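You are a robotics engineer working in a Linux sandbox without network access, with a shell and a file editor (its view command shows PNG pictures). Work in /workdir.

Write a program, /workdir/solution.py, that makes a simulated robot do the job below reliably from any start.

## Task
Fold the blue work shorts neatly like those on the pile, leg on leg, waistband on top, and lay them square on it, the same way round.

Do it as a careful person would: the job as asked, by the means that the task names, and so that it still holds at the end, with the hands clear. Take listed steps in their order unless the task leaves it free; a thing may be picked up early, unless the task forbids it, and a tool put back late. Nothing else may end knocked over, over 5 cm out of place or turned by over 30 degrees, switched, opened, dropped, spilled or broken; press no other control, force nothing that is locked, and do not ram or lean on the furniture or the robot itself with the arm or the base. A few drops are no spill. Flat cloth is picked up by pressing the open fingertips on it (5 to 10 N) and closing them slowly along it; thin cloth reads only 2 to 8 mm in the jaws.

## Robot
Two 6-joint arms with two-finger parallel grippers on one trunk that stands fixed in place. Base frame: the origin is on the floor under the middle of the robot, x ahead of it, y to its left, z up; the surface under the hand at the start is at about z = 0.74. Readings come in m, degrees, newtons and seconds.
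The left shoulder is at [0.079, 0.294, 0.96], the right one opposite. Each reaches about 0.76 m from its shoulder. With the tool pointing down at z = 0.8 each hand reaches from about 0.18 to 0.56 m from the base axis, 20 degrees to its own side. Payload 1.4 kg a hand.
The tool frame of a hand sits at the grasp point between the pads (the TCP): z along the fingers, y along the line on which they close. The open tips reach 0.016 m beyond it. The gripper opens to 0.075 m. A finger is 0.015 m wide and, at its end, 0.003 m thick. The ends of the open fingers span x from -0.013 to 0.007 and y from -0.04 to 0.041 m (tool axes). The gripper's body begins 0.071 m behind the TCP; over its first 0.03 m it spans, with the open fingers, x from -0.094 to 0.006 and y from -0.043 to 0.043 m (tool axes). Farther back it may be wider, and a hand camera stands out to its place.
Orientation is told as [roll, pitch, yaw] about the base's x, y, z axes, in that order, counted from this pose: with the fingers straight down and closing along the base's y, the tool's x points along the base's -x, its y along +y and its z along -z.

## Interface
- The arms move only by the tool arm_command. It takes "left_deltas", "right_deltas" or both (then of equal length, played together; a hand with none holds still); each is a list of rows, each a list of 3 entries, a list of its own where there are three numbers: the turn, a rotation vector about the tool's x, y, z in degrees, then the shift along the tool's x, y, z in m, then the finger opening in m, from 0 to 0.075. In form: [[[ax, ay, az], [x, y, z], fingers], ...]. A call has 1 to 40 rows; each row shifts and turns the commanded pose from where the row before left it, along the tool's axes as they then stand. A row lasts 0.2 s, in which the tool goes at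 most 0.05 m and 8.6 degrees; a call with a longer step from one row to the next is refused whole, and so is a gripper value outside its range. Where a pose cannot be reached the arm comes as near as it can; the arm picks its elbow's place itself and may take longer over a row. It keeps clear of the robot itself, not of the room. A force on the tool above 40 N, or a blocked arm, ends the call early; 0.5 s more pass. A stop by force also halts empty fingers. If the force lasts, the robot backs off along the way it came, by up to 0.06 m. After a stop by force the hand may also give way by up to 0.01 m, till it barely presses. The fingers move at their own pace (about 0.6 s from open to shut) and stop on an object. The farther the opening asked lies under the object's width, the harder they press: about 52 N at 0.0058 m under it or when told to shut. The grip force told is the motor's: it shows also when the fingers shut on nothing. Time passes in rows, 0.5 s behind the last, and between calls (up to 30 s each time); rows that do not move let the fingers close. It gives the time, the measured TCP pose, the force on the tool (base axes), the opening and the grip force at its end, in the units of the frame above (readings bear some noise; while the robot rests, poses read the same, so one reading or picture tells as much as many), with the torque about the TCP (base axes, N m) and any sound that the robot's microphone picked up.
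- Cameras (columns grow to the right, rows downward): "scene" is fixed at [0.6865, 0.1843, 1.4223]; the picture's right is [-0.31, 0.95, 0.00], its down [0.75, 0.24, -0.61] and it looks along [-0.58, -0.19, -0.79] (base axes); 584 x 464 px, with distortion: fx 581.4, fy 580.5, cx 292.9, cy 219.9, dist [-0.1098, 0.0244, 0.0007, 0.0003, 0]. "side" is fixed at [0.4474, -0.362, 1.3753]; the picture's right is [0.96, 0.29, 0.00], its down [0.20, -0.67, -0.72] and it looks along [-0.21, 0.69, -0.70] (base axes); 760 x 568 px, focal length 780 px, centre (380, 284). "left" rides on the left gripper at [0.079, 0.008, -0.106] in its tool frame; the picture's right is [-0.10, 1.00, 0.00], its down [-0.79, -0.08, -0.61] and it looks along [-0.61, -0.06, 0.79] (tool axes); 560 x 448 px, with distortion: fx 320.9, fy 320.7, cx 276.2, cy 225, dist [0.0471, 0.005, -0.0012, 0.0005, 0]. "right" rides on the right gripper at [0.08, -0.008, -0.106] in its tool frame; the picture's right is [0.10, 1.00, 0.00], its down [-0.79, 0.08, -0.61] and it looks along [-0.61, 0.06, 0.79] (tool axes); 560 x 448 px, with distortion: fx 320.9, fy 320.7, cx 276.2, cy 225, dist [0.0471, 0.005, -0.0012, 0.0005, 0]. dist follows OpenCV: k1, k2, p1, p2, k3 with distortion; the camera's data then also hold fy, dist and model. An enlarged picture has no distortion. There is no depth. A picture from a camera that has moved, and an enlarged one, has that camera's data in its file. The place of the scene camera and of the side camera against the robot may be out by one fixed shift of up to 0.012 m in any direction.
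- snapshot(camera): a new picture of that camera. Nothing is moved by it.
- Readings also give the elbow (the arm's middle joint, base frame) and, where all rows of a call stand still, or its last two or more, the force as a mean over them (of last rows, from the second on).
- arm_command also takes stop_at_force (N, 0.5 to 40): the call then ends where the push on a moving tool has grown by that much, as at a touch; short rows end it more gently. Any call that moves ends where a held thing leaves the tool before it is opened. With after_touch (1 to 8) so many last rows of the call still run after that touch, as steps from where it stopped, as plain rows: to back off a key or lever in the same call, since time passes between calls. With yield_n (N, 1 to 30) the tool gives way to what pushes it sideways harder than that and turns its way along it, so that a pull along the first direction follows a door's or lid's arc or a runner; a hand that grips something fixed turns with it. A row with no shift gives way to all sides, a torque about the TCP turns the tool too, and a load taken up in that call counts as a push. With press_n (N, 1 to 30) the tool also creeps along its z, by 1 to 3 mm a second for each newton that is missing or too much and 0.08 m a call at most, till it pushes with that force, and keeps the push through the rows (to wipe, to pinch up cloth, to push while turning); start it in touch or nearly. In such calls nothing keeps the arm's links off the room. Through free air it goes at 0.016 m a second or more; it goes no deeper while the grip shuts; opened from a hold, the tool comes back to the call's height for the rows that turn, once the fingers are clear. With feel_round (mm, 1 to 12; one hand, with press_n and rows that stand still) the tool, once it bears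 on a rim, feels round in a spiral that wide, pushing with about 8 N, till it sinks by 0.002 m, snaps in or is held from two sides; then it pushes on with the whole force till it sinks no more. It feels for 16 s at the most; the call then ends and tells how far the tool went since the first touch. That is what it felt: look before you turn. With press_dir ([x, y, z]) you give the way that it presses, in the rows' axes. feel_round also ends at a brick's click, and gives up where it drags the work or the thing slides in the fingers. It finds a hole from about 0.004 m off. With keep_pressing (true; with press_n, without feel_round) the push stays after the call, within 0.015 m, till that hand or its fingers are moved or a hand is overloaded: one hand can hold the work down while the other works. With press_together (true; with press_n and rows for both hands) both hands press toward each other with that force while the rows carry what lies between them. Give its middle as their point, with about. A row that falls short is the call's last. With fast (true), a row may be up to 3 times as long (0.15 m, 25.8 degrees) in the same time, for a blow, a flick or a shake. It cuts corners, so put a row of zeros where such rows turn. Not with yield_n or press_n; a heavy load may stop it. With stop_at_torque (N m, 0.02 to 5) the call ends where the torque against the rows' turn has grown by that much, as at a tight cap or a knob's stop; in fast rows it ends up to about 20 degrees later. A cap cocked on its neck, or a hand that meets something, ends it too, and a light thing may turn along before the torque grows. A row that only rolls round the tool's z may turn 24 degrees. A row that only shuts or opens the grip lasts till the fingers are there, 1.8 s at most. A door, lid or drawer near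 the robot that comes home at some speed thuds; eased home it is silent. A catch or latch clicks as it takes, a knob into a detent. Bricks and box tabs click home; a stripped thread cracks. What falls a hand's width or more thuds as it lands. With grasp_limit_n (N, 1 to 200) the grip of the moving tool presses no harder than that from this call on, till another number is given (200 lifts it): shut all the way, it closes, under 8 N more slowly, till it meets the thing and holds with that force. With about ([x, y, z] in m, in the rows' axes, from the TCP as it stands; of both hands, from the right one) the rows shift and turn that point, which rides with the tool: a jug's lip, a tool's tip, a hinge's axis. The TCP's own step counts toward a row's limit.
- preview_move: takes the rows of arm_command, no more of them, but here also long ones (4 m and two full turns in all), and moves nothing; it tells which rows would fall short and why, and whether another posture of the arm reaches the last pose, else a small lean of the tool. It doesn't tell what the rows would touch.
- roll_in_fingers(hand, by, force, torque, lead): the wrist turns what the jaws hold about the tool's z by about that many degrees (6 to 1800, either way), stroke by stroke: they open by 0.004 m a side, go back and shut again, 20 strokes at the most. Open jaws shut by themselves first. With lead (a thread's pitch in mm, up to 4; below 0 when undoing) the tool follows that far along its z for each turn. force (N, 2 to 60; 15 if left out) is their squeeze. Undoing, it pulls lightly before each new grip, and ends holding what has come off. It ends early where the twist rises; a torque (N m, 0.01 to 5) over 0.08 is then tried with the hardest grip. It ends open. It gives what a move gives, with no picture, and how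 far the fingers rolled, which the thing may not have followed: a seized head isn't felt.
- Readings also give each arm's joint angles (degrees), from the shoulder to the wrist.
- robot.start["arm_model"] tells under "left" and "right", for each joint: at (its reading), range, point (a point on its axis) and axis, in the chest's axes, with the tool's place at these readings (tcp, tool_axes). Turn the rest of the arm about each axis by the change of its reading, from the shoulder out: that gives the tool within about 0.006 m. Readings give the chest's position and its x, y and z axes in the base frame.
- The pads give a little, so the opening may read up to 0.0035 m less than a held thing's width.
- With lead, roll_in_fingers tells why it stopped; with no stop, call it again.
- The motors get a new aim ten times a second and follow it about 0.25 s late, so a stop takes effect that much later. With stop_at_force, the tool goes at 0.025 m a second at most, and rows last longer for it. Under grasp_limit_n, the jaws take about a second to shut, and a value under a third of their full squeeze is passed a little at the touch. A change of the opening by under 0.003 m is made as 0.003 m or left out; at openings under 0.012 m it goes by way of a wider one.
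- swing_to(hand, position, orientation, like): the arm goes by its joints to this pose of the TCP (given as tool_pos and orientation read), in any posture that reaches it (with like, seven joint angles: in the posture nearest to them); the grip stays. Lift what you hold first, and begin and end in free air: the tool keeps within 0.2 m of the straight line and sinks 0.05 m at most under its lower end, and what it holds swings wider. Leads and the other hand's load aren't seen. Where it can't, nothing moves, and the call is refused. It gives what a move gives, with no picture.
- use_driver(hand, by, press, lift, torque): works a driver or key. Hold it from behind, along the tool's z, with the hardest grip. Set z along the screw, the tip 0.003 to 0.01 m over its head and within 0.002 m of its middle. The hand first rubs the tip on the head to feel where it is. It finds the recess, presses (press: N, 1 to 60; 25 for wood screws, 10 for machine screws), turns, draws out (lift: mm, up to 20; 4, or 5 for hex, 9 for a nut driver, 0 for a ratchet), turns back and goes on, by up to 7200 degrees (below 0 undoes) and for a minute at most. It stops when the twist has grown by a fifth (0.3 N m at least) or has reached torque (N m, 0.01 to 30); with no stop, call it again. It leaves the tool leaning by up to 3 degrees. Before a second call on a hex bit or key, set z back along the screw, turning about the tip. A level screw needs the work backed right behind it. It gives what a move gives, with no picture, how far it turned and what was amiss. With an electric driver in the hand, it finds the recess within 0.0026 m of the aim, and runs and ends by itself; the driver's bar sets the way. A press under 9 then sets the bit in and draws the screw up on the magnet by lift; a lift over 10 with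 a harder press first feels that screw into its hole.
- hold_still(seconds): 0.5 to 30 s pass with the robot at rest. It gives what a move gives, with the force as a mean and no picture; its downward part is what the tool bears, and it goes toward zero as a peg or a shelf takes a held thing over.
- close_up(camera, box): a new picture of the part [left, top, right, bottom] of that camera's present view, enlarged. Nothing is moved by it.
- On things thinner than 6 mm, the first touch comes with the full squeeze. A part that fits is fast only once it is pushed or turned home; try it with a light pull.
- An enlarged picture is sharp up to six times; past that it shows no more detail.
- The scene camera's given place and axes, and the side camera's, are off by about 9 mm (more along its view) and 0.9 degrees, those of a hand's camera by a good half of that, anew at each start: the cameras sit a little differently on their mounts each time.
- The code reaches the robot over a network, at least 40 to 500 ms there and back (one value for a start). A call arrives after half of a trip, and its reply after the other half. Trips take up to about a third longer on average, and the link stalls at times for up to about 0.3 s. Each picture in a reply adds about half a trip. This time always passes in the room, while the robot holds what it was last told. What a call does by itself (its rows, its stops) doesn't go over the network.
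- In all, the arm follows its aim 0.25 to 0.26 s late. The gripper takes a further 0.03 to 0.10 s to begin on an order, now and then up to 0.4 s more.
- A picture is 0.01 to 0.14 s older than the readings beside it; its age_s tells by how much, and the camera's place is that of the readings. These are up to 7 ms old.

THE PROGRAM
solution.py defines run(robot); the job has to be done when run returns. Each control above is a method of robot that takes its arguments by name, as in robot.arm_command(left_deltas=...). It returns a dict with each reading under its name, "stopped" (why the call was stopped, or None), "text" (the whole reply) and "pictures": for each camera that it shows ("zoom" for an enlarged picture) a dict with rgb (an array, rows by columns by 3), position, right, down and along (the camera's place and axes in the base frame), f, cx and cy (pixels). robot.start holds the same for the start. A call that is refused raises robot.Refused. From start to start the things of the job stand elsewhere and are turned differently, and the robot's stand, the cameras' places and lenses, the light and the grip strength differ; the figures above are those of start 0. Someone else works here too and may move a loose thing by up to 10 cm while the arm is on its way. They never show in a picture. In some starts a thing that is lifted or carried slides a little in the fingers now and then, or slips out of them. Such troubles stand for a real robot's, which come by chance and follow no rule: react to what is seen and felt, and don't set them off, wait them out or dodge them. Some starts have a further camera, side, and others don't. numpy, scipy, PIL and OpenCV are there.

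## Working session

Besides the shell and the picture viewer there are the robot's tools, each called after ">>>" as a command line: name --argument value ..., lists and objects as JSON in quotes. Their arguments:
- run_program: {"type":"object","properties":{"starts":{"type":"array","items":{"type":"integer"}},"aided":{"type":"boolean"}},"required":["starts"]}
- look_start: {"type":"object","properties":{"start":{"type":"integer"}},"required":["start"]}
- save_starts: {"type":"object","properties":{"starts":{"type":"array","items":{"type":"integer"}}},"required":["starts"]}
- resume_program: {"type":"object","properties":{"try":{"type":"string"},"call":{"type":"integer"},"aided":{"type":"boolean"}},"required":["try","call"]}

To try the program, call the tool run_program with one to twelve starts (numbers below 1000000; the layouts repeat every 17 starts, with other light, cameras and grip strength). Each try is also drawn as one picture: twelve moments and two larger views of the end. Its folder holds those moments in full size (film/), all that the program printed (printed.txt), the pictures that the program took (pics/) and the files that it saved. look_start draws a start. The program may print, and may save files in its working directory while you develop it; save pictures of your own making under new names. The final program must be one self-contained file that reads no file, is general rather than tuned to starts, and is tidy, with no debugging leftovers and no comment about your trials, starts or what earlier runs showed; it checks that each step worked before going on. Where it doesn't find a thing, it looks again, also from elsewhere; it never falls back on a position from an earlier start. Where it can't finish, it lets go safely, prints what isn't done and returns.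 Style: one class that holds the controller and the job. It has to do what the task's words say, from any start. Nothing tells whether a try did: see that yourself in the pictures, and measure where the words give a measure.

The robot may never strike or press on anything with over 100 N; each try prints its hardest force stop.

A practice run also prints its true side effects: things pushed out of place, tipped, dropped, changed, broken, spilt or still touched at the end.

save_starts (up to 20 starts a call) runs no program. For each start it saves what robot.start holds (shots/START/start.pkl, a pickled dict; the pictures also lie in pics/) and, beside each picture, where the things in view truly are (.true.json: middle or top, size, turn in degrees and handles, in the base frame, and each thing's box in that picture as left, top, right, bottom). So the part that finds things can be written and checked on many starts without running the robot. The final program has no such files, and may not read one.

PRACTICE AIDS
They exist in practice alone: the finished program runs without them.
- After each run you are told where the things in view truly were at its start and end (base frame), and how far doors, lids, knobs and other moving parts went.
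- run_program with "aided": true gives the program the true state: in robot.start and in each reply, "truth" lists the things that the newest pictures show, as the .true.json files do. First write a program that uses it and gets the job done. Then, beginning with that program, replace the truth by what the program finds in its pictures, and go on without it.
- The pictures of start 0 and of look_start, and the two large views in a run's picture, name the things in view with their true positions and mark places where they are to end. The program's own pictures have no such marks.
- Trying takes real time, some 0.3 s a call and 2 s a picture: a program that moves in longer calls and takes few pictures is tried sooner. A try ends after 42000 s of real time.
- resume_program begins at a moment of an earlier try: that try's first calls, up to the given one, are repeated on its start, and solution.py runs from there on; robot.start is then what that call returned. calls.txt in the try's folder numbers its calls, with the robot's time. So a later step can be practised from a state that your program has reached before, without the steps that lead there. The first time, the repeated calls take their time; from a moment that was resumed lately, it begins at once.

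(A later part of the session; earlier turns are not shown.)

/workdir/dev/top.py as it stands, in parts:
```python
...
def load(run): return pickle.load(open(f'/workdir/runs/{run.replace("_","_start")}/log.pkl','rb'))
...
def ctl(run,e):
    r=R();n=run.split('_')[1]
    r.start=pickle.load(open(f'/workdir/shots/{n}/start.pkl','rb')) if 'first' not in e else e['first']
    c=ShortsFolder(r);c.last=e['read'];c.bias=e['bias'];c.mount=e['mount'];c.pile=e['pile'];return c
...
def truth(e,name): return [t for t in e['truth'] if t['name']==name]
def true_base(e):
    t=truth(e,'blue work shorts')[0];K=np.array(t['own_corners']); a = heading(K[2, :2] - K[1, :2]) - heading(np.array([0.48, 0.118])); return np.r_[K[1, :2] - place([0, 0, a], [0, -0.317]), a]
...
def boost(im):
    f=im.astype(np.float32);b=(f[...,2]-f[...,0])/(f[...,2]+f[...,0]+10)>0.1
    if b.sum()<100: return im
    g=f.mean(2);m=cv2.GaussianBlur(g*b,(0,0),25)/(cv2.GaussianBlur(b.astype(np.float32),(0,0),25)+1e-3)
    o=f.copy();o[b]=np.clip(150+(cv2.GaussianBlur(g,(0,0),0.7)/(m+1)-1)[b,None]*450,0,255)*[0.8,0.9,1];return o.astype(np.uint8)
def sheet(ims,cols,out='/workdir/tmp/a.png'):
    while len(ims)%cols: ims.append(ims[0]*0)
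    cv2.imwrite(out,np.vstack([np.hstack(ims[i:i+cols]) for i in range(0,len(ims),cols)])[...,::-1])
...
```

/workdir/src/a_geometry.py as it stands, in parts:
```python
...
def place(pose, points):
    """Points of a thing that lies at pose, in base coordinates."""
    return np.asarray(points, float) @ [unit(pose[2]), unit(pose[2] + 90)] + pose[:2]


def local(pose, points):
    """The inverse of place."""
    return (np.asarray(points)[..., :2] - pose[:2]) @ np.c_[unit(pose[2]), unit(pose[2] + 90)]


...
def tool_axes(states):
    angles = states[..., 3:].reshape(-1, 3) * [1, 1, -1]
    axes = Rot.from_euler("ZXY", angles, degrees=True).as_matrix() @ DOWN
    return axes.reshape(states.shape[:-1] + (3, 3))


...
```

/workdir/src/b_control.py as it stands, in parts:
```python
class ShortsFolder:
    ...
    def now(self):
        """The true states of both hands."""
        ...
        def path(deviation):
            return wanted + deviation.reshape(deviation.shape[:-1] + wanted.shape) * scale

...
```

>>> run_program --starts '[6,9,13,4,1,0,5,8,11,12,2,16]' --aided true

```text
start 6: the program ran to its end; ended at 284 s after 203 calls; force stops 0; side effects: none; picture: runs/017_start6/film.png
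truly, at the start (base frame, m): blue work shorts middle [0.533, 0.09, 0.743], its own corners (two of the hem, then the upper outer ends) [[0.295, 0.407, 0.746], [0.295, -0.227, 0.746], [0.775, -0.108, 0.747], [0.774, 0.285, 0.751]], the middle of its top edge [0.775, 0.09, 0.742], 100% lying open; folded blue shorts middle [0.426, -0.422, 0.764], turned -90.0 degrees; folded blue shorts middle [0.432, -0.416, 0.748], turned -93.0 degrees
truly, at the end (base frame, m): blue work shorts middle [0.402, -0.399, 0.78], its own corners (two of the hem, then the upper outer ends) [[0.435, -0.571, 0.773], [0.491, -0.554, 0.778], [0.555, -0.432, 0.774], [0.568, -0.461, 0.786]], the middle of its top edge [0.557, -0.266, 0.794], 34% lying open; folded blue shorts middle [0.426, -0.422, 0.764], turned -90.0 degrees; folded blue shorts middle [0.432, -0.416, 0.748], turned -93.0 degrees; yellow duster middle [0.442, 0.558, 0.756], its own corners [[0.471, 0.53, 0.743], [0.443, 0.424, 0.741], [0.367, 0.576, 0.766], [0.503, 0.657, 0.741]], 28% lying open
{} t=284 hems [ 148 -308] [ 204 -291] waist [ 268 -168] [ 281 -198] neck [270  -3] box [  4 -11] [  -6 -304] [ 204 -291] [270   5] top 0.803

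start 9: the program ran to its end; ended at 281 s after 170 calls; force stops 0; side effects: none; picture: runs/017_start9/film.png
truly, at the start (base frame, m): blue work shorts middle [0.483, 0.09, 0.743], its own corners (two of the hem, then the upper outer ends) [[0.245, 0.407, 0.746], [0.245, -0.227, 0.746], [0.725, -0.108, 0.747], [0.724, 0.285, 0.751]], the middle of its top edge [0.725, 0.09, 0.742], 100% lying open; folded blue shorts middle [0.404, -0.414, 0.764], turned -85.0 degrees; folded blue shorts middle [0.409, -0.408, 0.748], turned -88.0 degrees
truly, at the end (base frame, m): blue work shorts middle [0.387, -0.407, 0.78], its own corners (two of the hem, then the upper outer ends) [[0.41, -0.572, 0.744], [0.451, -0.579, 0.773], [0.528, -0.437, 0.773], [0.547, -0.446, 0.796]], the middle of its top edge [0.526, -0.255, 0.791], 33% lying open; folded blue shorts middle [0.404, -0.414, 0.764], turned -85.0 degrees; folded blue shorts middle [0.409, -0.408, 0.748], turned -88.0 degrees; yellow duster middle [0.392, 0.558, 0.756], its own corners [[0.421, 0.53, 0.743], [0.393, 0.424, 0.741], [0.318, 0.576, 0.766], [0.453, 0.657, 0.741]], 28% lying open
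{'DRAG': 0.02} t=280 hems [ 131 -316] [ 171 -327] waist [ 261 -192] [ 279 -203] neck [274 -11] box [ 17 -19] [ -12 -307] [ 171 -327] [275  -8] top 0.798

start 13: the program ran to its end; ended at 299 s after 198 calls; force stops 0; side effects: none; picture: runs/017_start13/film.png
truly, at the start (base frame, m): blue work shorts middle [0.483, -0.11, 0.743], its own corners (two of the hem, then the upper outer ends) [[0.245, 0.207, 0.746], [0.245, -0.427, 0.746], [0.725, -0.308, 0.747], [0.724, 0.085, 0.751]], the middle of its top edge [0.725, -0.11, 0.742], 100% lying open; yellow duster middle [0.392, 0.358, 0.756], its own corners [[0.421, 0.33, 0.743], [0.393, 0.224, 0.741], [0.318, 0.376, 0.766], [0.453, 0.457, 0.741]], 28% lying open
truly, at the end (base frame, m): blue work shorts middle [0.381, -0.583, 0.78], its own corners (two of the hem, then the upper outer ends) [[0.434, -0.734, 0.774], [0.484, -0.739, 0.774], [0.547, -0.612, 0.775], [0.539, -0.614, 0.797]], the middle of its top edge [0.51, -0.428, 0.78], 31% lying open; yellow duster middle [0.392, 0.358, 0.756], its own corners [[0.421, 0.33, 0.743], [0.393, 0.224, 0.741], [0.318, 0.376, 0.766], [0.453, 0.457, 0.741]], 28% lying open; folded blue shorts middle [0.425, -0.615, 0.764], turned -86.0 degrees; folded blue shorts middle [0.43, -0.609, 0.748], turned -89.0 degrees
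{'TOW': 70} t=298 hems [ 140 -278] [ 189 -286] waist [ 261 -164] [ 253 -165] neck [237  22] box [-28   2] [ -12 -275] [ 189 -286] [237  22] top 0.801

start 4: the program ran to its end; ended at 284 s after 174 calls; force stops 0; side effects: none; picture: runs/017_start4/film.png
truly, at the start (base frame, m): blue work shorts middle [0.433, -0.11, 0.743], its own corners (two of the hem, then the upper outer ends) [[0.195, 0.207, 0.746], [0.195, -0.427, 0.746], [0.675, -0.308, 0.747], [0.674, 0.085, 0.751]], the middle of its top edge [0.675, -0.11, 0.742], 100% lying open; yellow duster middle [0.342, 0.358, 0.756], its own corners [[0.371, 0.33, 0.743], [0.343, 0.224, 0.741], [0.268, 0.376, 0.766], [0.403, 0.457, 0.741]], 28% lying open; folded blue shorts middle [0.406, -0.617, 0.764], turned -92.0 degrees; folded blue shorts middle [0.411, -0.611, 0.748], turned -94.0 degrees
truly, at the end (base frame, m): blue work shorts middle [0.385, -0.583, 0.781], its own corners (two of the hem, then the upper outer ends) [[0.451, -0.729, 0.773], [0.467, -0.748, 0.773], [0.549, -0.625, 0.776], [0.531, -0.641, 0.792]], the middle of its top edge [0.528, -0.452, 0.789], 31% lying open; folded blue shorts middle [0.406, -0.617, 0.764], turned -92.0 degrees; yellow duster middle [0.342, 0.358, 0.756], its own corners [[0.371, 0.33, 0.743], [0.343, 0.224, 0.741], [0.268, 0.376, 0.766], [0.403, 0.457, 0.741]], 28% lying open; folded blue shorts middle [0.411, -0.611, 0.748], turned -94.0 degrees; red sealant bottle middle [0.203, 0.544, 0.775], turned 22.0 degrees; black caddy middle [0.385, 0.66, 0.753], turned 0.0 degrees; purple threadlocker bottle middle [0.203, 0.602, 0.775], turned 22.0 degrees; yellow oil bottle middle [0.203, 0.66, 0.779], turned 22.0 degrees
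{'TOW': 55} t=283 hems [ 188 -269] [ 205 -287] waist [ 282 -162] [ 265 -178] neck [255  11] box [-8  0] [   2 -268] [ 205 -287] [256  18] top 0.801

start 1: the program ran to its end; ended at 261 s after 161 calls; force stops 0; side effects: none; picture: runs/017_start1/film.png
truly, at the start (base frame, m): blue work shorts middle [0.433, -0.11, 0.743], its own corners (two of the hem, then the upper outer ends) [[0.195, 0.207, 0.746], [0.195, -0.427, 0.746], [0.675, -0.308, 0.747], [0.674, 0.085, 0.751]], the middle of its top edge [0.675, -0.11, 0.742], 100% lying open; yellow duster middle [0.342, 0.358, 0.756], its own corners [[0.371, 0.33, 0.743], [0.343, 0.224, 0.741], [0.268, 0.376, 0.766], [0.403, 0.457, 0.741]], 28% lying open; folded blue shorts middle [0.328, -0.615, 0.764], turned -89.0 degrees; folded blue shorts middle [0.333, -0.609, 0.748], turned -91.0 degrees
truly, at the end (base frame, m): blue work shorts middle [0.303, -0.582, 0.781], its own corners (two of the hem, then the upper outer ends) [[0.374, -0.74, 0.773], [0.389, -0.755, 0.773], [0.46, -0.626, 0.776], [0.44, -0.625, 0.802]], the middle of its top edge [0.444, -0.448, 0.794], 31% lying open; folded blue shorts middle [0.328, -0.615, 0.764], turned -89.0 degrees; folded blue shorts middle [0.333, -0.609, 0.748], turned -91.0 degrees; yellow duster middle [0.342, 0.358, 0.756], its own corners [[0.371, 0.33, 0.743], [0.343, 0.224, 0.741], [0.268, 0.376, 0.766], [0.403, 0.457, 0.741]], 28% lying open; red sealant bottle middle [0.203, 0.544, 0.775], turned 22.0 degrees; black caddy middle [0.385, 0.66, 0.753], turned 0.0 degrees; purple threadlocker bottle middle [0.203, 0.602, 0.775], turned 22.0 degrees; yellow oil bottle middle [0.203, 0.66, 0.779], turned 22.0 degrees
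{'TOW': 48} t=260 hems [ 183 -284] [ 198 -300] waist [ 271 -172] [ 251 -170] neck [258   6] box [1 8] [  -8 -268] [ 198 -300] [260  11] top 0.807

start 0: the program ran to its end; ended at 229 s after 171 calls; force stops 0; side effects: none; picture: runs/017_start0/film.png
truly, at the start (base frame, m): blue work shorts middle [0.433, 0.09, 0.743], its own corners (two of the hem, then the upper outer ends) [[0.195, 0.407, 0.746], [0.195, -0.227, 0.746], [0.675, -0.108, 0.747], [0.674, 0.285, 0.751]], the middle of its top edge [0.675, 0.09, 0.742], 100% lying open; yellow duster middle [0.342, 0.558, 0.756], its own corners [[0.371, 0.53, 0.743], [0.343, 0.424, 0.741], [0.267, 0.576, 0.766], [0.403, 0.657, 0.741]], 28% lying open; folded blue shorts middle [0.419, -0.413, 0.764], turned -84.0 degrees; folded blue shorts middle [0.424, -0.407, 0.748], turned -87.0 degrees
truly, at the end (base frame, m): blue work shorts middle [0.404, -0.403, 0.781], its own corners (two of the hem, then the upper outer ends) [[0.449, -0.572, 0.768], [0.487, -0.569, 0.779], [0.571, -0.43, 0.773], [0.551, -0.439, 0.799]], the middle of its top edge [0.547, -0.256, 0.795], 32% lying open; folded blue shorts middle [0.419, -0.413, 0.764], turned -84.0 degrees; folded blue shorts middle [0.424, -0.407, 0.748], turned -87.0 degrees; yellow duster middle [0.342, 0.558, 0.756], its own corners [[0.371, 0.53, 0.743], [0.343, 0.424, 0.741], [0.267, 0.576, 0.766], [0.403, 0.657, 0.741]], 28% lying open
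{'DRAG': 0.03} t=229 hems [ 152 -320] [ 190 -321] waist [ 288 -191] [ 268 -198] neck [283 -16] box [ 14 -19] [   9 -300] [ 190 -321] [283 -10] top 0.803

start 5: the program ran to its end; ended at 243 s after 172 calls; force stops 0; side effects: none; picture: runs/017_start5/film.png
truly, at the start (base frame, m): blue work shorts middle [0.433, 0.09, 0.743], its own corners (two of the hem, then the upper outer ends) [[0.195, 0.407, 0.746], [0.195, -0.227, 0.746], [0.675, -0.108, 0.747], [0.674, 0.285, 0.751]], the middle of its top edge [0.675, 0.09, 0.742], 100% lying open; folded blue shorts middle [0.342, -0.403, 0.764], turned -84.0 degrees; folded blue shorts middle [0.347, -0.396, 0.748], turned -87.0 degrees; yellow duster middle [0.342, 0.558, 0.756], its own corners [[0.371, 0.53, 0.743], [0.343, 0.424, 0.741], [0.267, 0.576, 0.766], [0.403, 0.657, 0.741]], 28% lying open
truly, at the end (base frame, m): blue work shorts middle [0.314, -0.394, 0.78], its own corners (two of the hem, then the upper outer ends) [[0.368, -0.558, 0.77], [0.391, -0.567, 0.78], [0.478, -0.439, 0.775], [0.465, -0.43, 0.802]], the middle of its top edge [0.464, -0.251, 0.787], 32% lying open; folded blue shorts middle [0.342, -0.403, 0.764], turned -84.0 degrees; folded blue shorts middle [0.347, -0.396, 0.748], turned -87.0 degrees; yellow duster middle [0.342, 0.558, 0.756], its own corners [[0.371, 0.53, 0.743], [0.343, 0.424, 0.741], [0.267, 0.576, 0.766], [0.403, 0.657, 0.741]], 28% lying open
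{'SLANT': 0} t=243 hems [ 149 -315] [ 171 -327] waist [ 270 -209] [ 259 -198] neck [276 -20] box [12 -5] [  -7 -286] [ 171 -327] [276 -20] top 0.807

start 8: the program ran to its end; ended at 328 s after 171 calls; force stops 0; side effects: none; picture: runs/017_start8/film.png
truly, at the start (base frame, m): blue work shorts middle [0.433, 0.04, 0.743], its own corners (two of the hem, then the upper outer ends) [[0.195, 0.357, 0.746], [0.195, -0.277, 0.746], [0.675, -0.158, 0.747], [0.674, 0.235, 0.751]], the middle of its top edge [0.675, 0.04, 0.742], 100% lying open; yellow duster middle [0.342, 0.508, 0.756], its own corners [[0.371, 0.48, 0.743], [0.343, 0.374, 0.741], [0.268, 0.526, 0.766], [0.403, 0.607, 0.741]], 28% lying open; folded blue shorts middle [0.416, -0.457, 0.764], turned -93.0 degrees; folded blue shorts middle [0.422, -0.451, 0.748], turned -95.0 degrees
truly, at the end (base frame, m): blue work shorts middle [0.398, -0.441, 0.78], its own corners (two of the hem, then the upper outer ends) [[0.403, -0.605, 0.773], [0.435, -0.63, 0.777], [0.561, -0.496, 0.777], [0.544, -0.494, 0.799]], the middle of its top edge [0.559, -0.309, 0.792], 32% lying open; folded blue shorts middle [0.416, -0.457, 0.764], turned -93.0 degrees; folded blue shorts middle [0.422, -0.451, 0.748], turned -95.0 degrees; yellow duster middle [0.342, 0.508, 0.756], its own corners [[0.371, 0.48, 0.743], [0.343, 0.374, 0.741], [0.268, 0.526, 0.766], [0.403, 0.607, 0.741]], 28% lying open
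{} t=326 hems [ 134 -307] [ 167 -330] waist [ 286 -190] [ 269 -189] neck [274  -3] box [   3 -289] [ 167 -330] [276  -4] [ 6 -7] top 0.802

start 11: the program ran to its end; ended at 221 s after 160 calls; force stops 0; side effects: none; picture: runs/017_start11/film.png
truly, at the start (base frame, m): blue work shorts middle [0.433, -0.01, 0.743], its own corners (two of the hem, then the upper outer ends) [[0.195, 0.307, 0.746], [0.195, -0.327, 0.746], [0.675, -0.208, 0.747], [0.674, 0.185, 0.751]], the middle of its top edge [0.675, -0.01, 0.742], 100% lying open; yellow duster middle [0.342, 0.458, 0.756], its own corners [[0.371, 0.43, 0.743], [0.343, 0.324, 0.741], [0.268, 0.476, 0.766], [0.403, 0.557, 0.741]], 28% lying open; folded blue shorts middle [0.394, -0.508, 0.764], turned -94.0 degrees; folded blue shorts middle [0.4, -0.502, 0.748], turned -97.0 degrees
truly, at the end (base frame, m): blue work shorts middle [0.359, -0.49, 0.781], its own corners (two of the hem, then the upper outer ends) [[0.346, -0.672, 0.754], [0.401, -0.671, 0.774], [0.482, -0.564, 0.775], [0.516, -0.548, 0.795]], the middle of its top edge [0.526, -0.372, 0.782], 32% lying open; folded blue shorts middle [0.394, -0.508, 0.764], turned -94.0 degrees; folded blue shorts middle [0.4, -0.502, 0.748], turned -97.0 degrees; yellow duster middle [0.342, 0.458, 0.756], its own corners [[0.371, 0.43, 0.743], [0.343, 0.324, 0.741], [0.268, 0.476, 0.766], [0.403, 0.557, 0.741]], 28% lying open
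{} t=220 hems [ 103 -325] [ 157 -321] waist [ 231 -208] [ 263 -190] neck [261 -14] box [ -23 -296] [ 157 -321] [263 -11] [ -7 -12] top 0.806

start 12: the program ran to its end; ended at 274 s after 163 calls; force stops 0; side effects: none; picture: runs/017_start12/film.png
truly, at the start (base frame, m): blue work shorts middle [0.433, -0.06, 0.743], its own corners (two of the hem, then the upper outer ends) [[0.195, 0.257, 0.746], [0.195, -0.377, 0.746], [0.675, -0.258, 0.747], [0.674, 0.135, 0.751]], the middle of its top edge [0.675, -0.06, 0.742], 100% lying open; yellow duster middle [0.342, 0.408, 0.756], its own corners [[0.371, 0.38, 0.743], [0.343, 0.274, 0.741], [0.268, 0.426, 0.766], [0.403, 0.507, 0.741]], 28% lying open
truly, at the end (base frame, m): blue work shorts middle [0.309, -0.545, 0.78], its own corners (two of the hem, then the upper outer ends) [[0.353, -0.711, 0.774], [0.377, -0.716, 0.774], [0.481, -0.586, 0.773], [0.458, -0.596, 0.8]], the middle of its top edge [0.463, -0.41, 0.798], 32% lying open; folded blue shorts middle [0.331, -0.569, 0.764], turned -86.0 degrees; yellow duster middle [0.342, 0.408, 0.756], its own corners [[0.371, 0.38, 0.743], [0.343, 0.274, 0.741], [0.268, 0.426, 0.766], [0.403, 0.507, 0.741]], 28% lying open; folded blue shorts middle [0.336, -0.563, 0.748], turned -89.0 degrees
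{} t=273 hems [ 151 -302] [ 175 -308] waist [ 287 -186] [ 264 -194] neck [282  -9] box [10  3] [  -6 -285] [ 175 -308] [283  -4] top 0.802

start 2: the program ran to its end; ended at 291 s after 158 calls; force stops 0; side effects: none; picture: runs/017_start2/film.png
truly, at the start (base frame, m): blue work shorts middle [0.433, -0.01, 0.743], its own corners (two of the hem, then the upper outer ends) [[0.195, 0.307, 0.746], [0.195, -0.327, 0.746], [0.675, -0.208, 0.747], [0.674, 0.185, 0.751]], the middle of its top edge [0.675, -0.01, 0.742], 100% lying open; folded blue shorts middle [0.365, -0.507, 0.764], turned -89.0 degrees; folded blue shorts middle [0.37, -0.5, 0.748], turned -92.0 degrees
truly, at the end (base frame, m): blue work shorts middle [0.34, -0.488, 0.78], its own corners (two of the hem, then the upper outer ends) [[0.372, -0.671, 0.769], [0.393, -0.674, 0.775], [0.514, -0.524, 0.777], [0.497, -0.531, 0.803]], the middle of its top edge [0.497, -0.343, 0.793], 33% lying open; folded blue shorts middle [0.365, -0.506, 0.764], turned -89.0 degrees; folded blue shorts middle [0.37, -0.5, 0.748], turned -92.0 degrees; yellow duster middle [0.342, 0.458, 0.756], its own corners [[0.371, 0.43, 0.743], [0.343, 0.324, 0.741], [0.268, 0.476, 0.766], [0.403, 0.557, 0.741]], 28% lying open
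{'DRAG': 0.02} t=289 hems [ 143 -324] [ 164 -327] waist [ 288 -179] [ 271 -186] neck [274   2] box [ 4 -7] [ -16 -293] [ 164 -327] [274   4] top 0.805

start 16: the program ran to its end; ended at 240 s after 158 calls; force stops 0; side effects: none; picture: runs/017_start16/film.png
truly, at the start (base frame, m): blue work shorts middle [0.433, -0.01, 0.743], its own corners (two of the hem, then the upper outer ends) [[0.195, 0.307, 0.746], [0.195, -0.327, 0.746], [0.675, -0.208, 0.747], [0.674, 0.185, 0.751]], the middle of its top edge [0.675, -0.01, 0.742], 100% lying open; yellow duster middle [0.342, 0.458, 0.756], its own corners [[0.371, 0.43, 0.743], [0.343, 0.324, 0.741], [0.268, 0.476, 0.766], [0.403, 0.557, 0.741]], 28% lying open; folded blue shorts middle [0.345, -0.505, 0.764], turned -88.0 degrees; folded blue shorts middle [0.35, -0.498, 0.748], turned -91.0 degrees
truly, at the end (base frame, m): blue work shorts middle [0.31, -0.492, 0.78], its own corners (two of the hem, then the upper outer ends) [[0.339, -0.668, 0.742], [0.387, -0.656, 0.774], [0.474, -0.514, 0.774], [0.476, -0.541, 0.794]], the middle of its top edge [0.46, -0.347, 0.791], 33% lying open; folded blue shorts middle [0.345, -0.504, 0.764], turned -88.0 degrees; folded blue shorts middle [0.35, -0.498, 0.748], turned -91.0 degrees; yellow duster middle [0.342, 0.458, 0.756], its own corners [[0.371, 0.43, 0.743], [0.343, 0.324, 0.741], [0.268, 0.476, 0.766], [0.403, 0.557, 0.741]], 28% lying open; red sealant bottle middle [0.203, 0.644, 0.775], turned 22.0 degrees
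{'REACH': 0.785} t=239 hems [ 127 -322] [ 176 -312] waist [ 268 -173] [ 269 -200] neck [259  -6] box [  3 -18] [ -15 -309] [ 176 -312] [257   0] top 0.804
```

```bash
cd /workdir; for s in 6 9 13 4 1 0 5 8 11 12 2 16; do echo "== $s"; grep -h "landing\|overhang\|Not done\|tight\| pat " runs/017_start$s/log.txt | sed 's/ hems.*top/ top/' | grep -v overhang | sed 's/  */ /g;s/array//' | tr '\n' ' ' | cut -c1-330; echo; grep -h overhang runs/017_start$s/log.txt | sed 's/  */ /g;s/ box.*top/ top/'; done; OMP_NUM_THREADS=1 python3 dev/top.py p 0.0012 4 017 6,9,13,4,1,0,5,8,11,12,2,16 square_up:right:0
```

```text
== 6
 landing (([ 0.293, -0.254, -1.541]), 12) [ 0.293 -0.254 -1.541]  pat [0.03, -0.03] top 0.804  pat [0.02, -0.14] top 0.803  pat [0.02, -0.255] top 0.803  pat [0.15, -0.025] top 0.803 

 overhang [12. 3. 1. 26.] hems [ 148 -308] [ 205 -291] waist [ 268 -168] [ 282 -195] neck [271 -1] top 0.805
 overhang [ 9. 3. 4. 26.] hems [ 148 -308] [ 205 -291] waist [ 268 -168] [ 282 -198] neck [271 -3] top 0.804
== 9
 landing (([ 0.256, -0.264, 3.865]), 10) [ 0.256 -0.264 3.865]  pat [0.03, -0.03] top 0.798  pat [0.02, -0.14] top 0.798  pat [0.02, -0.255] top 0.798  pat [0.15, -0.025] top 0.798 

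 overhang [4. 1. 9. 1.] hems [ 131 -311] [ 171 -327] waist [ 261 -192] [ 279 -203] neck [274 -11] top 0.799
== 13
 landing (([ 0.313, -0.356, 2.323]), 28) [ 0.279 -0.46 2.323]  pat [0.03, -0.03] top 0.801  pat [0.02, -0.14] top 0.801  pat [0.02, -0.255] top 0.801  pat [0.15, -0.025] top 0.801 

 overhang [23. -3. -6. 31.] hems [ 140 -278] [ 189 -286] waist [ 262 -164] [ 253 -151] neck [234 29] top 0.802
 overhang [ 15. -5. -11. 33.] hems [ 140 -278] [ 189 -286] waist [ 261 -164] [ 254 -162] neck [236 24] top 0.800
 overhang [ 13. -5. -11. 33.] hems [ 140 -278] [ 189 -286] waist [ 261 -164] [ 253 -165] neck [237 22] top 0.800
== 4
 landing (([ 0.373, -0.322, -3.397]), 36) [ 0.273 -0.448 -3.397]  pat [0.03, -0.03] top 0.806  pat [0.02, -0.14] top 0.806  pat [0.02, -0.255] top 0.806  pat [0.15, -0.025] top 0.801 

 overhang [27. 7. -3. 24.] hems [ 189 -269] [ 205 -287] waist [ 283 -161] [ 269 -160] neck [255 25] top 0.801
 overhang [20. 7. -4. 23.] hems [ 189 -269] [ 205 -287] waist [ 283 -162] [ 269 -173] neck [257 16] top 0.808
 overhang [16. 7. -4. 22.] hems [ 188 -269] [ 205 -287] waist [ 283 -162] [ 266 -182] neck [258 8] top 0.810
== 1
 landing (([ 0.274, -0.366, -0.199]), 26) [ 0.187 -0.462 -0.199]  pat [0.03, -0.03] top 0.807  pat [0.02, -0.14] top 0.807  pat [0.02, -0.255] top 0.807  pat [0.15, -0.025] top 0.807 

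 overhang [11. 1. -6. 17.] hems [ 183 -284] [ 198 -301] waist [ 271 -172] [ 251 -170] neck [258 5] top 0.807
== 0
 landing (([ 0.265, -0.265, 3.984]), 10) [ 0.265 -0.265 3.984]  pat [0.03, -0.03] top 0.803  pat [0.02, -0.14] top 0.803  pat [0.02, -0.255] top 0.803  pat [0.15, -0.025] top 0.803 

 overhang [2. 8. 9. 1.] hems [ 152 -320] [ 190 -321] waist [ 289 -191] [ 267 -199] neck [284 -17] top 0.803
== 5
 tight survey<run<run [0, 3] 0.009  landing (([ 0.19 , -0.254, 3.334]), 0) [ 0.19 -0.254 3.334]  pat [0.03, -0.03] top 0.807  pat [0.02, -0.14] top 0.807  pat [0.02, -0.255] top 0.807  pat [0.15, -0.025] top 0.807 

 overhang [ 2. -1. 2. 16.] hems [ 149 -315] [ 171 -327] waist [ 270 -209] [ 259 -198] neck [276 -21] top 0.807
== 8
 landing (([ 0.289, -0.289, -4.198]), 20) [ 0.289 -0.289 -4.198]  pat [0.03, -0.03] top 0.802  pat [0.02, -0.14] top 0.802  pat [0.02, -0.255] top 0.802  pat [0.15, -0.025] top 0.802 

 overhang [ 1. 4. 11. 6.] hems [ 134 -306] [ 167 -330] waist [ 288 -190] [ 271 -189] neck [276 -3] top 0.802
== 11
 landing (([ 0.269, -0.33 , -4.954]), 24) [ 0.269 -0.33 -4.954]  pat [0.03, -0.03] top 0.824  pat [0.02, -0.14] top 0.821  pat [0.02, -0.255] top 0.806  pat [0.15, -0.025] top 0.806 

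 overhang [ 2. -4. 17. 22.] hems [ 101 -325] [ 157 -321] waist [ 231 -208] [ 263 -190] neck [261 -15] top 0.824
== 12
 landing (([ 0.214, -0.383, 1.945]), 20) [ 0.184 -0.424 1.945]  pat [0.03, -0.03] top 0.802  pat [0.02, -0.14] top 0.802  pat [0.02, -0.255] top 0.802  pat [0.15, -0.025] top 0.802 

 overhang [ 6. 8. -4. 13.] hems [ 151 -302] [ 176 -307] waist [ 287 -186] [ 264 -194] neck [282 -9] top 0.806
== 2
 landing (([ 0.226, -0.342, -0.728]), 20) [ 0.226 -0.342 -0.728]  pat [0.03, -0.03] top 0.810  pat [0.02, -0.14] top 0.809  pat [0.02, -0.255] top 0.805  pat [0.15, -0.025] top 0.805 

 overhang [ 9. 7. 8. 17.] hems [ 142 -323] [ 164 -326] waist [ 288 -178] [ 271 -185] neck [275 2] top 0.810
== 16
 landing (([ 0.201, -0.34 , 0.599]), 10) [ 0.201 -0.34 0.599]  pat [0.03, -0.03] top 0.818  pat [0.02, -0.14] top 0.818  pat [0.02, -0.255] top 0.804  pat [0.15, -0.025] top 0.804 

 overhang [ 4. -1. 11. 17.] hems [ 127 -321] [ 179 -311] waist [ 268 -173] [ 269 -200] neck [259 -7] top 0.818
```

View /workdir/tmp/a.png

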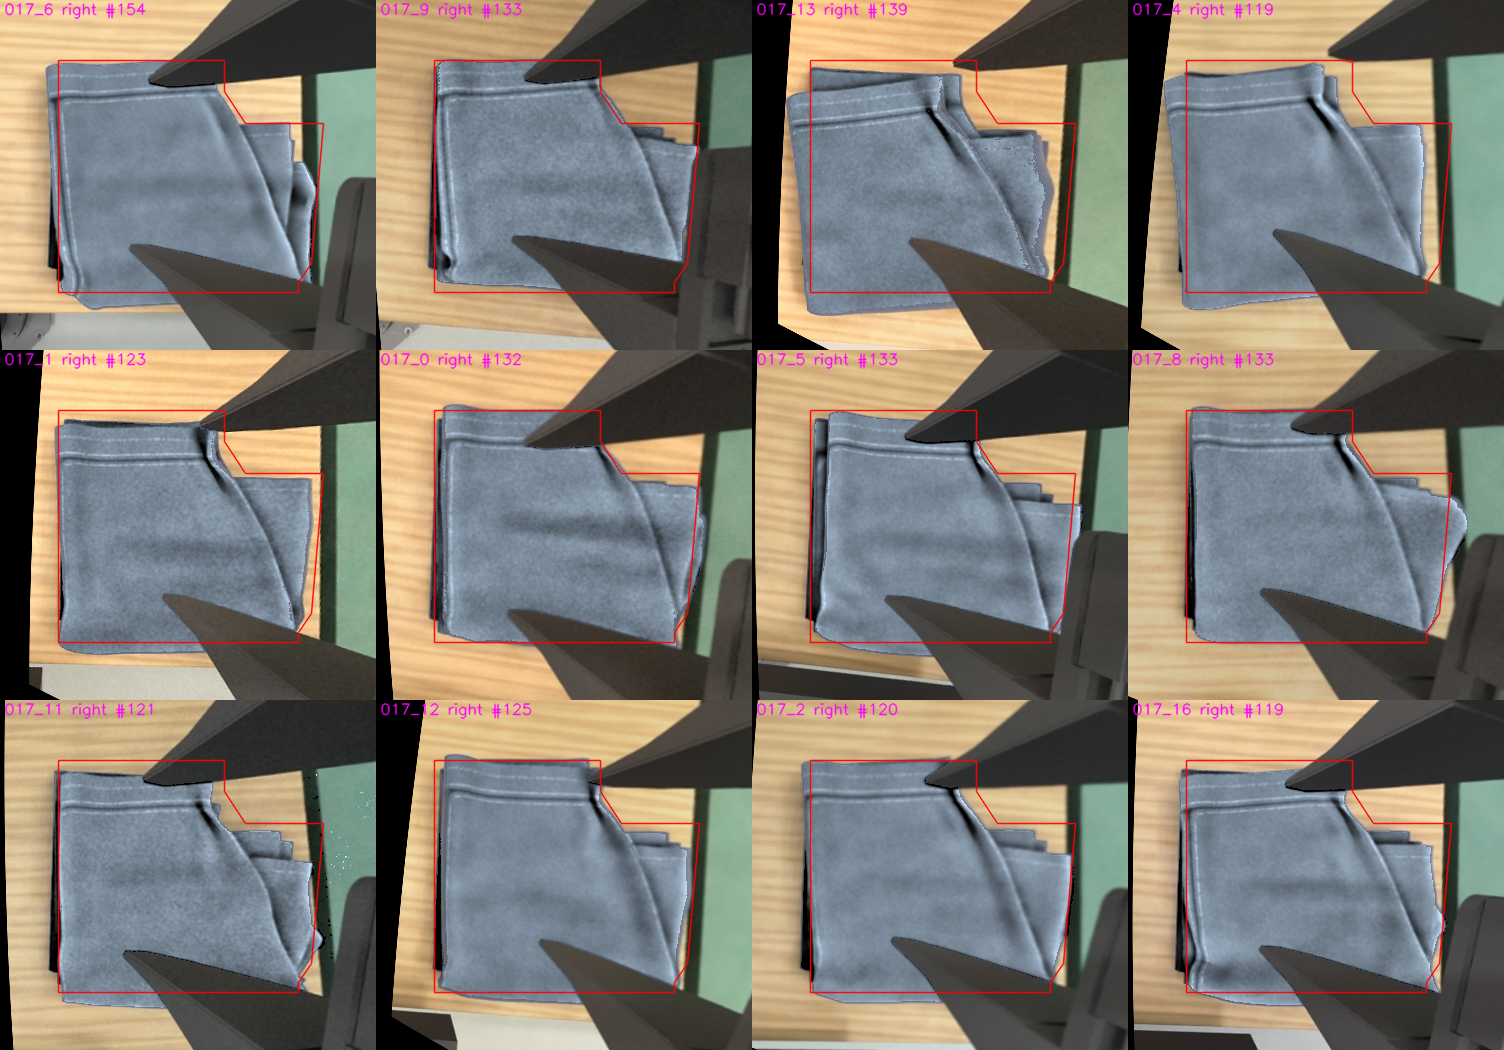

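```bash
cd /workdir; for s in 6 9 13 4 1 0 5 8 11 12 2 16; do echo -n "$s "; grep -h "fit@.*find<find_halved" runs/017_start$s/log.txt | sed 's/.*halved//;s/from.*seen/seen/;s/  */ /g' | tail -n 1 | cut -c1-200; done; OMP_NUM_THREADS=1 python3 dev/top.py h 0.0017 6 017 6,9,13,4,1,0,5,8,11,12,2,16 find_halved:right:1
```

```text
6  [ 0.236 0.058 19.392] seen 0.85 bare 0.00 | true base [ 0.223 0.072 19.071] corners [ 0.018 -0.323] [ 0.483 -0.214] neck [ 0.477 -0.02 ] top 0.768
9  [0.213 0.061 6.823] seen 0.67 bare 0.01 | true base [0.216 0.078 6.976] corners [ 0.026 -0.341] [ 0.465 -0.215] neck [ 0.47 -0.024] top 0.779
13  [ 0.213 -0.028 22.543] seen 0.88 bare 0.00 | true base [ 0.212 -0.03 23.361] corners [ 0.027 -0.318] [ 0.469 -0.192] neck [ 0.479 -0.005] top 0.770
4  [ 0.203 -0.018 20.122] seen 0.99 bare 0.00 | true base [ 0.201 -0.022 20.876] corners [ 0.016 -0.315] [ 0.465 -0.199] neck [ 0.479 -0.009] top 0.766
1  [ 0.209 -0.034 24.64 ] seen 0.90 bare 0.02 | true base [ 0.207 -0.026 25.175] corners [ 0.01 -0.315] [ 0.453 -0.191] neck [ 0.478 -0.014] top 0.775
0  [0.181 0.08 3.604] seen 0.88 bare 0.01 | true base [0.183 0.085 4.807] corners [ 0.012 -0.32 ] [ 0.456 -0.2 ] neck [ 0.477 -0.019] top 0.773
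5  [0.181 0.078 6.35 ] seen 0.87 bare 0.01 | true base [0.181 0.085 6.31 ] corners [ 0.007 -0.314] [ 0.458 -0.187] neck [ 0.477 -0.01 ] top 0.774
8  [0.193 0.042 9.007] seen 0.98 bare 0.00 | true base [ 0.189 0.042 10.151] corners [ 0.018 -0.309] [ 0.465 -0.198] neck [ 0.478 -0.009] top 0.769
11  [ 0.199 0.019 12.564] seen 0.94 bare 0.00 | true base [ 0.197 0.014 13.638] corners [ 0.022 -0.334] [ 0.469 -0.201] neck [ 0.479 -0.011] top 0.767
12  [ 0.21 -0.02 20.994] seen 0.97 bare 0.01 | true base [ 0.204 -0.008 22.199] corners [ 0.013 -0.334] [ 0.464 -0.202] neck [ 0.478 -0.013] top 0.770
2  [ 0.2 0.012 12.977] seen 0.97 bare 0.01 | true base [ 0.196 0.014 14.309] corners [ 0.016 -0.33 ] [ 0.462 -0.204] neck [ 0.479 -0.014] top 0.773
16  [ 0.199 0.015 12.219] seen 0.90 bare 0.01 | true base [ 0.194 0.015 13.688] corners [ 0.017 -0.35 ] [ 0.469 -0.213] neck [ 0.477 -0.02 ] top 0.767
```

View /workdir/tmp/a.png

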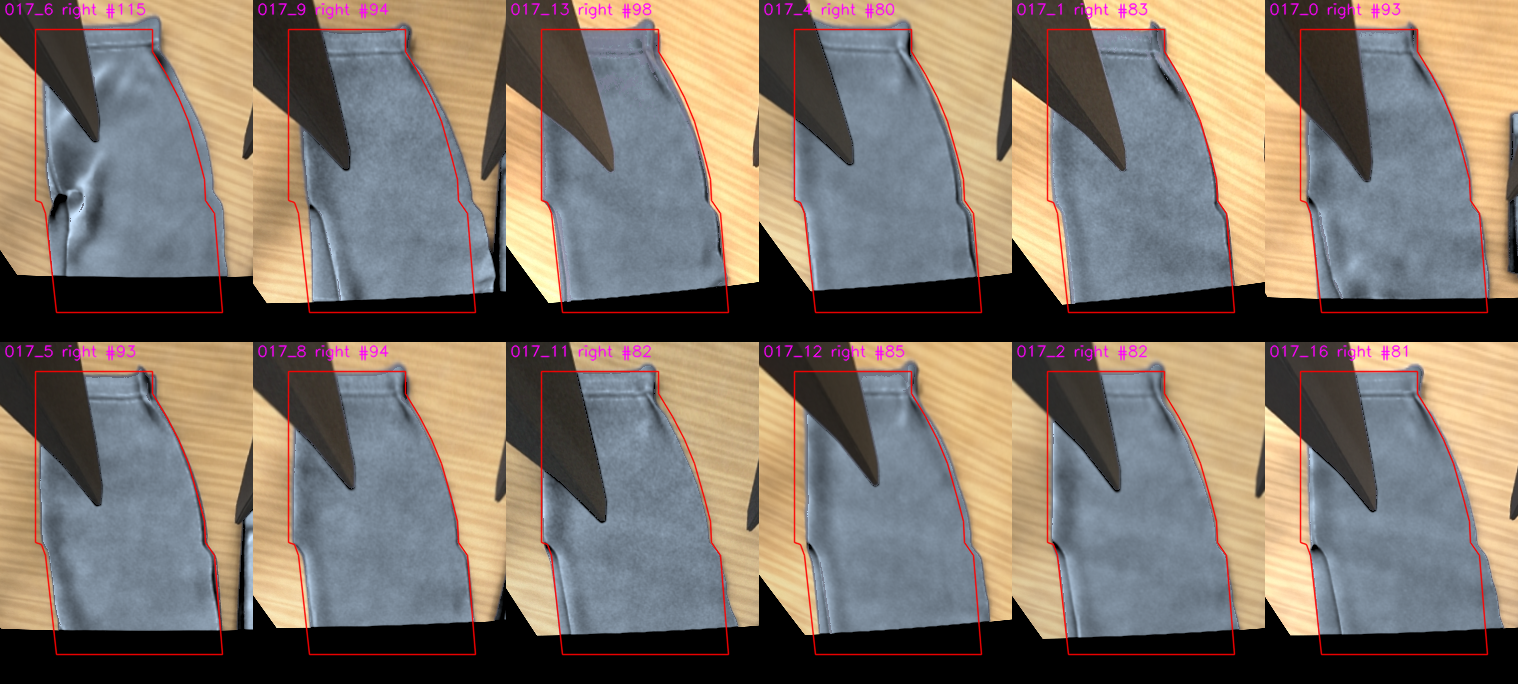

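```bash
cd /workdir; cat > tmp/t.py <<'E'
import sys,re;sys.path.insert(0,'/workdir/dev')
from top import *
np.set_printoptions(suppress=True,precision=0,linewidth=200)
num=lambda t:np.array([float(x) for x in re.findall(r'-?[\d.]+(?:e-?\d+)?',t)])
mm=lambda v:','.join(str(int(round(1000*x))) for x in v)
for s in sys.argv[2].split(','):
    run=f'{sys.argv[1]}_{s}';L=load(run);T=open(f'/workdir/runs/{sys.argv[1]}_start{s}/log.txt').read().split('\n')
    held=[num(l) for l in T if l.strip().startswith('take [')]
    fb=[l for l in T if 'fit@' in l and 'find_base' in l][-1];est=num(fb.split('leg_on_leg')[1].split('from')[0]);tb=num(fb.split('true base')[1].split('corners')[0])
    E=[e for e in L if 'find_halved' in e['tag'] and e['cam']=='scene'];b0,b1=true_base(E[0]),true_base(E[-1])
    k=lambda e,b:mm(local(b,truth(e,'blue work shorts')[0]['own_corners'][0]))
    i=[i for i,l in enumerate(T) if l==fb][0];end=[l for l in T[i:] if l.startswith('#')][0];Lh,Rh=[num(x)[:3] for x in end.split('|')[1:]]
    print(s,'held',mm(held[0]),'est err',mm(local(tb,est)),'%.1f'%(est[2]-tb[2]),'hem corner err',mm(local(tb,place(est,[0,-.3]))-[0,-.3]),'moved',mm(local(tb,b0)),'%.1f'%(b0[2]-tb[2]),'R end',mm(local(b0,Rh)),'%.3f'%Rh[2],'L end',mm(local(b0,Lh)),'corner',k(E[0],b0),'->',k(E[-1],b1),'base moved',mm(local(b0,b1)),'%.1f'%(b1[2]-b0[2]))
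E
OMP_NUM_THREADS=1 python3 tmp/t.py 017 8,5,4,1,13,0,6,2,11,12,9,16;  OMP_NUM_THREADS=1 python3 dev/top.py h 0.0017 6 017 6,9,13,4,1,0,5,8,11,12,2,16 find_halved:right:0
```

```text
8 held 74,297 est err -2,-4 -0.0 hem corner err -2,-4 moved 2,0 -0.4 R end 67,-272 0.763 L end 432,-160 corner 40,-276 -> 18,-309 base moved 0,0 -0.0
5 held 81,292 est err 2,-6 -0.1 hem corner err 2,-6 moved 0,0 0.0 R end 76,-270 0.761 L end 435,-164 corner 22,-261 -> 7,-314 base moved 0,0 0.0
4 held 65,296 est err 0,4 -0.0 hem corner err -1,4 moved 0,0 -0.1 R end 55,-264 0.758 L end 429,-155 corner 52,-285 -> 16,-315 base moved 0,0 0.0
1 held 72,293 est err -3,-3 -0.2 hem corner err -4,-3 moved 0,0 0.0 R end 60,-269 0.761 L end 430,-162 corner 62,-239 -> 10,-315 base moved 1,0 0.1
13 held 79,293 est err -4,2 0.3 hem corner err -2,2 moved 0,0 -0.0 R end 70,-264 0.760 L end 426,-158 corner 67,-234 -> 27,-318 base moved 0,0 0.0
0 held 88,287 est err -2,1 -0.1 hem corner err -2,1 moved 0,0 -0.0 R end 79,-255 0.761 L end 432,-161 corner 58,-209 -> 12,-320 base moved -1,-1 0.1
6 held 60,290 est err -6,1 0.5 hem corner err -3,1 moved 1,2 -0.2 R end 63,-265 0.760 L end 419,-153 corner 23,-243 -> 18,-323 base moved -2,-1 0.1
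2 held 73,298 est err -2,0 0.2 hem corner err -1,0 moved 0,0 -0.1 R end 66,-270 0.760 L end 430,-157 corner 49,-244 -> 16,-330 base moved -1,-1 0.1
11 held 92,298 est err -2,5 0.2 hem corner err -1,5 moved 0,0 -0.3 R end 88,-266 0.761 L end 431,-152 corner 65,-233 -> 22,-334 base moved 0,0 0.0
12 held 65,299 est err -8,-9 -0.0 hem corner err -8,-9 moved 0,1 -0.2 R end 52,-279 0.759 L end 429,-169 corner 32,-243 -> 13,-334 base moved 1,0 0.1
9 held 63,298 est err -13,-20 2.5 hem corner err 0,-19 moved -2,-3 0.4 R end 60,-284 0.763 L end 425,-157 corner 16,-267 -> 26,-341 base moved 0,0 -0.2
16 held 85,295 est err 0,-2 0.2 hem corner err 1,-2 moved 1,0 -0.1 R end 82,-267 0.761 L end 429,-159 corner 39,-248 -> 17,-350 base moved 0,0 0.0
```

View /workdir/tmp/a.png

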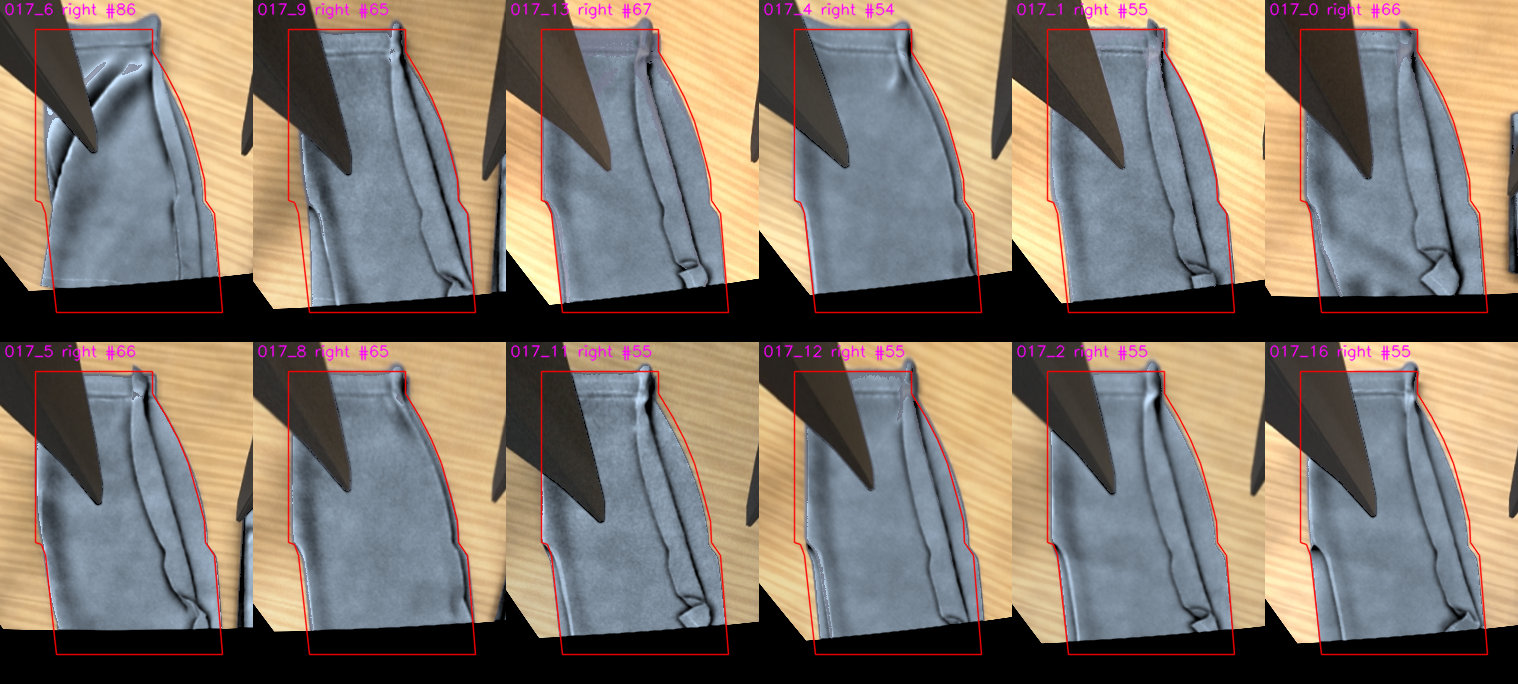

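```bash
cd /workdir; for s in 16 11 4 8; do echo == $s; awk '/take<take_hem|touch<take |gather<take|fit@.*take<take_hem/{print} /take \[/{print; exit}' runs/017_start$s/log.txt | sed 's/ t=[0-9]* w=[0-9]*//;s/  */ /g;s/ neck.*//' | cut -c1-190; done
```

```text
== 16
#18 take<take_hem | r [0.244 0.291 0.798] [83. 0. 30.] F[-3. -8. -0.] w0.0601 
 fit@22 take<take_hem [ 0.189 0. -0.718] from [ 0.191 -0.007 0.045] seen 1.00 bare 0.00 | true base [ 0.194 -0.01 0.113] corners [0.001 0.317] [0.48 0.194]
#23 touch<take | r [0.248 0.298 0.755] [82. -0. 31.] F[-2. -8. 8.] w0.0601 
#24 touch<take | r [0.248 0.298 0.755] [82. -0. 31.] F[ 0. -1. 10.] w0.0601 
#25 gather<take | r [0.273 0.304 0.755] [82. 1. 33.] F[-2. -2. 7.] w0.0065 
 take [0.085 0.295] 
== 11
#18 take<take_hem | r [0.248 0.293 0.795] [77. 0. 32.] F[ -3. -10. 1.] w0.0600 
 fit@22 take<take_hem [ 0.191 0.006 -0.608] from [ 0.192 -0.009 0.37 ] seen 1.00 bare 0.00 | true base [ 0.194 -0.01 0.113] corners [0.001 0.317] [0.48 0.194]
#23 touch<take | r [0.257 0.31 0.761] [77. -0. 36.] F[-2. -9. 8.] w0.0600 
#24 touch<take | r [0.258 0.31 0.76 ] [77. -0. 36.] F[-2. -6. 9.] w0.0600 
#25 gather<take | r [0.282 0.313 0.76 ] [77. 0. 38.] F[-4. -5. 8.] w0.0045 
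 take [0.092 0.298] 
== 4
#18 take<take_hem | r [0.232 0.2 0.795] [72. -0. 11.] F[ -4. -10. 0.] w0.0602 
 fit@22 take<take_hem [ 0.192 -0.099 -0.856] from [ 0.193 -0.107 -0.318] seen 1.00 bare 0.04 | true base [ 0.194 -0.11 0.113] corners [0.001 0.317] [0.48 0.194]
#23 touch<take | r [0.233 0.206 0.754] [72. 0. 12.] F[-2. -8. 6.] w0.0602 
#24 touch<take | r [0.232 0.205 0.754] [72. 0. 12.] F[ 2. 5. 10.] w0.0598 
#25 gather<take | r [0.253 0.2 0.753] [71. 1. 12.] F[-1. 6. 10.] w0.0045 
 take [0.065 0.296] 
== 8
#28 take<take_hem | r [0.229 0.302 0.798] [79. -1. 35.] F[-3. -9. 2.] w0.0600 
 fit@32 take<take_hem [ 0.243 -0.002 10.294] from [ 0.242 -0.002 10.291] seen 0.96 bare 0.02 | true base [0.194 0.039 0.113] corners [-0.006 0.267] [0.476 0.196]
#33 touch<take | r [0.233 0.305 0.753] [79. 0. 35.] F[-2. -5. 4.] w0.0600 
#34 touch<take | r [0.233 0.309 0.752] [79. 0. 36.] F[-1. -2. 8.] w0.0600 
#35 gather<take | r [0.255 0.313 0.752] [79. 1. 39.] F[-2. -2. 8.] w0.0042 
 take [0.074 0.297] 
```

```bash
cd /workdir; cat > tmp/t2.py <<'E'
import sys,re;sys.path.insert(0,'/workdir/dev')
from top import *
ims=[]
for s in sys.argv[2].split(','):
    run=f'{sys.argv[1]}_{s}';L=load(run)
    e=[e for e in L if 'take<take_waist' in e['tag'] and e['cam']=='right'][0]
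    im=e['pic']['rgb'][100:400,130:430].copy();im=boost(im);cv2.putText(im,s,(4,14),0,0.5,(255,0,255),1,cv2.LINE_AA);ims.append(im)
    S=ctl(run,e).now();k=truth(e,'blue work shorts')[0]['own_corners'][0]
    E=[e for e in L if 'find_base' in e['tag'] and e['cam']=='scene']
    out=[]
    for e in [e]+E[-2:]:
        S=ctl(run,e).now();k=np.array(truth(e,'blue work shorts')[0]['own_corners'][0]);out.append(np.round(1000*(k-S[1,:3])@tool_axes(S[1])).astype(int))
    print(s,*out)
sheet(ims,4)
E
OMP_NUM_THREADS=1 python3 tmp/t2.py 017 8,5,4,1,13,0,6,2,11,12,9,16
```

```text
8 [18 10 11] [17 11 11] [13 10 10]
5 [19 42  8] [29 38  6] [30 35  7]
4 [19  9 12] [20 10 15] [12  7 10]
1 [ 2  3 21] [ 2  3 26] [-4  7 19]
13 [ 6  8 22] [ 7  8 26] [ 2 11 19]
0 [35 23 31] [37 21 31] [27 11 36]
6 [ 26  15 -18] [ 34  15 -11] [35 13  8]
2 [16 14 18] [17 14 20] [ 9 11 18]
11 [21 26 19] [31 25 22] [22 18 21]
12 [ 8 17 24] [10 17 30] [ 5 17 25]
9 [23 14 13] [22 15 13] [16 14 15]
16 [22 18 26] [21 17 28] [14 17 25]
```

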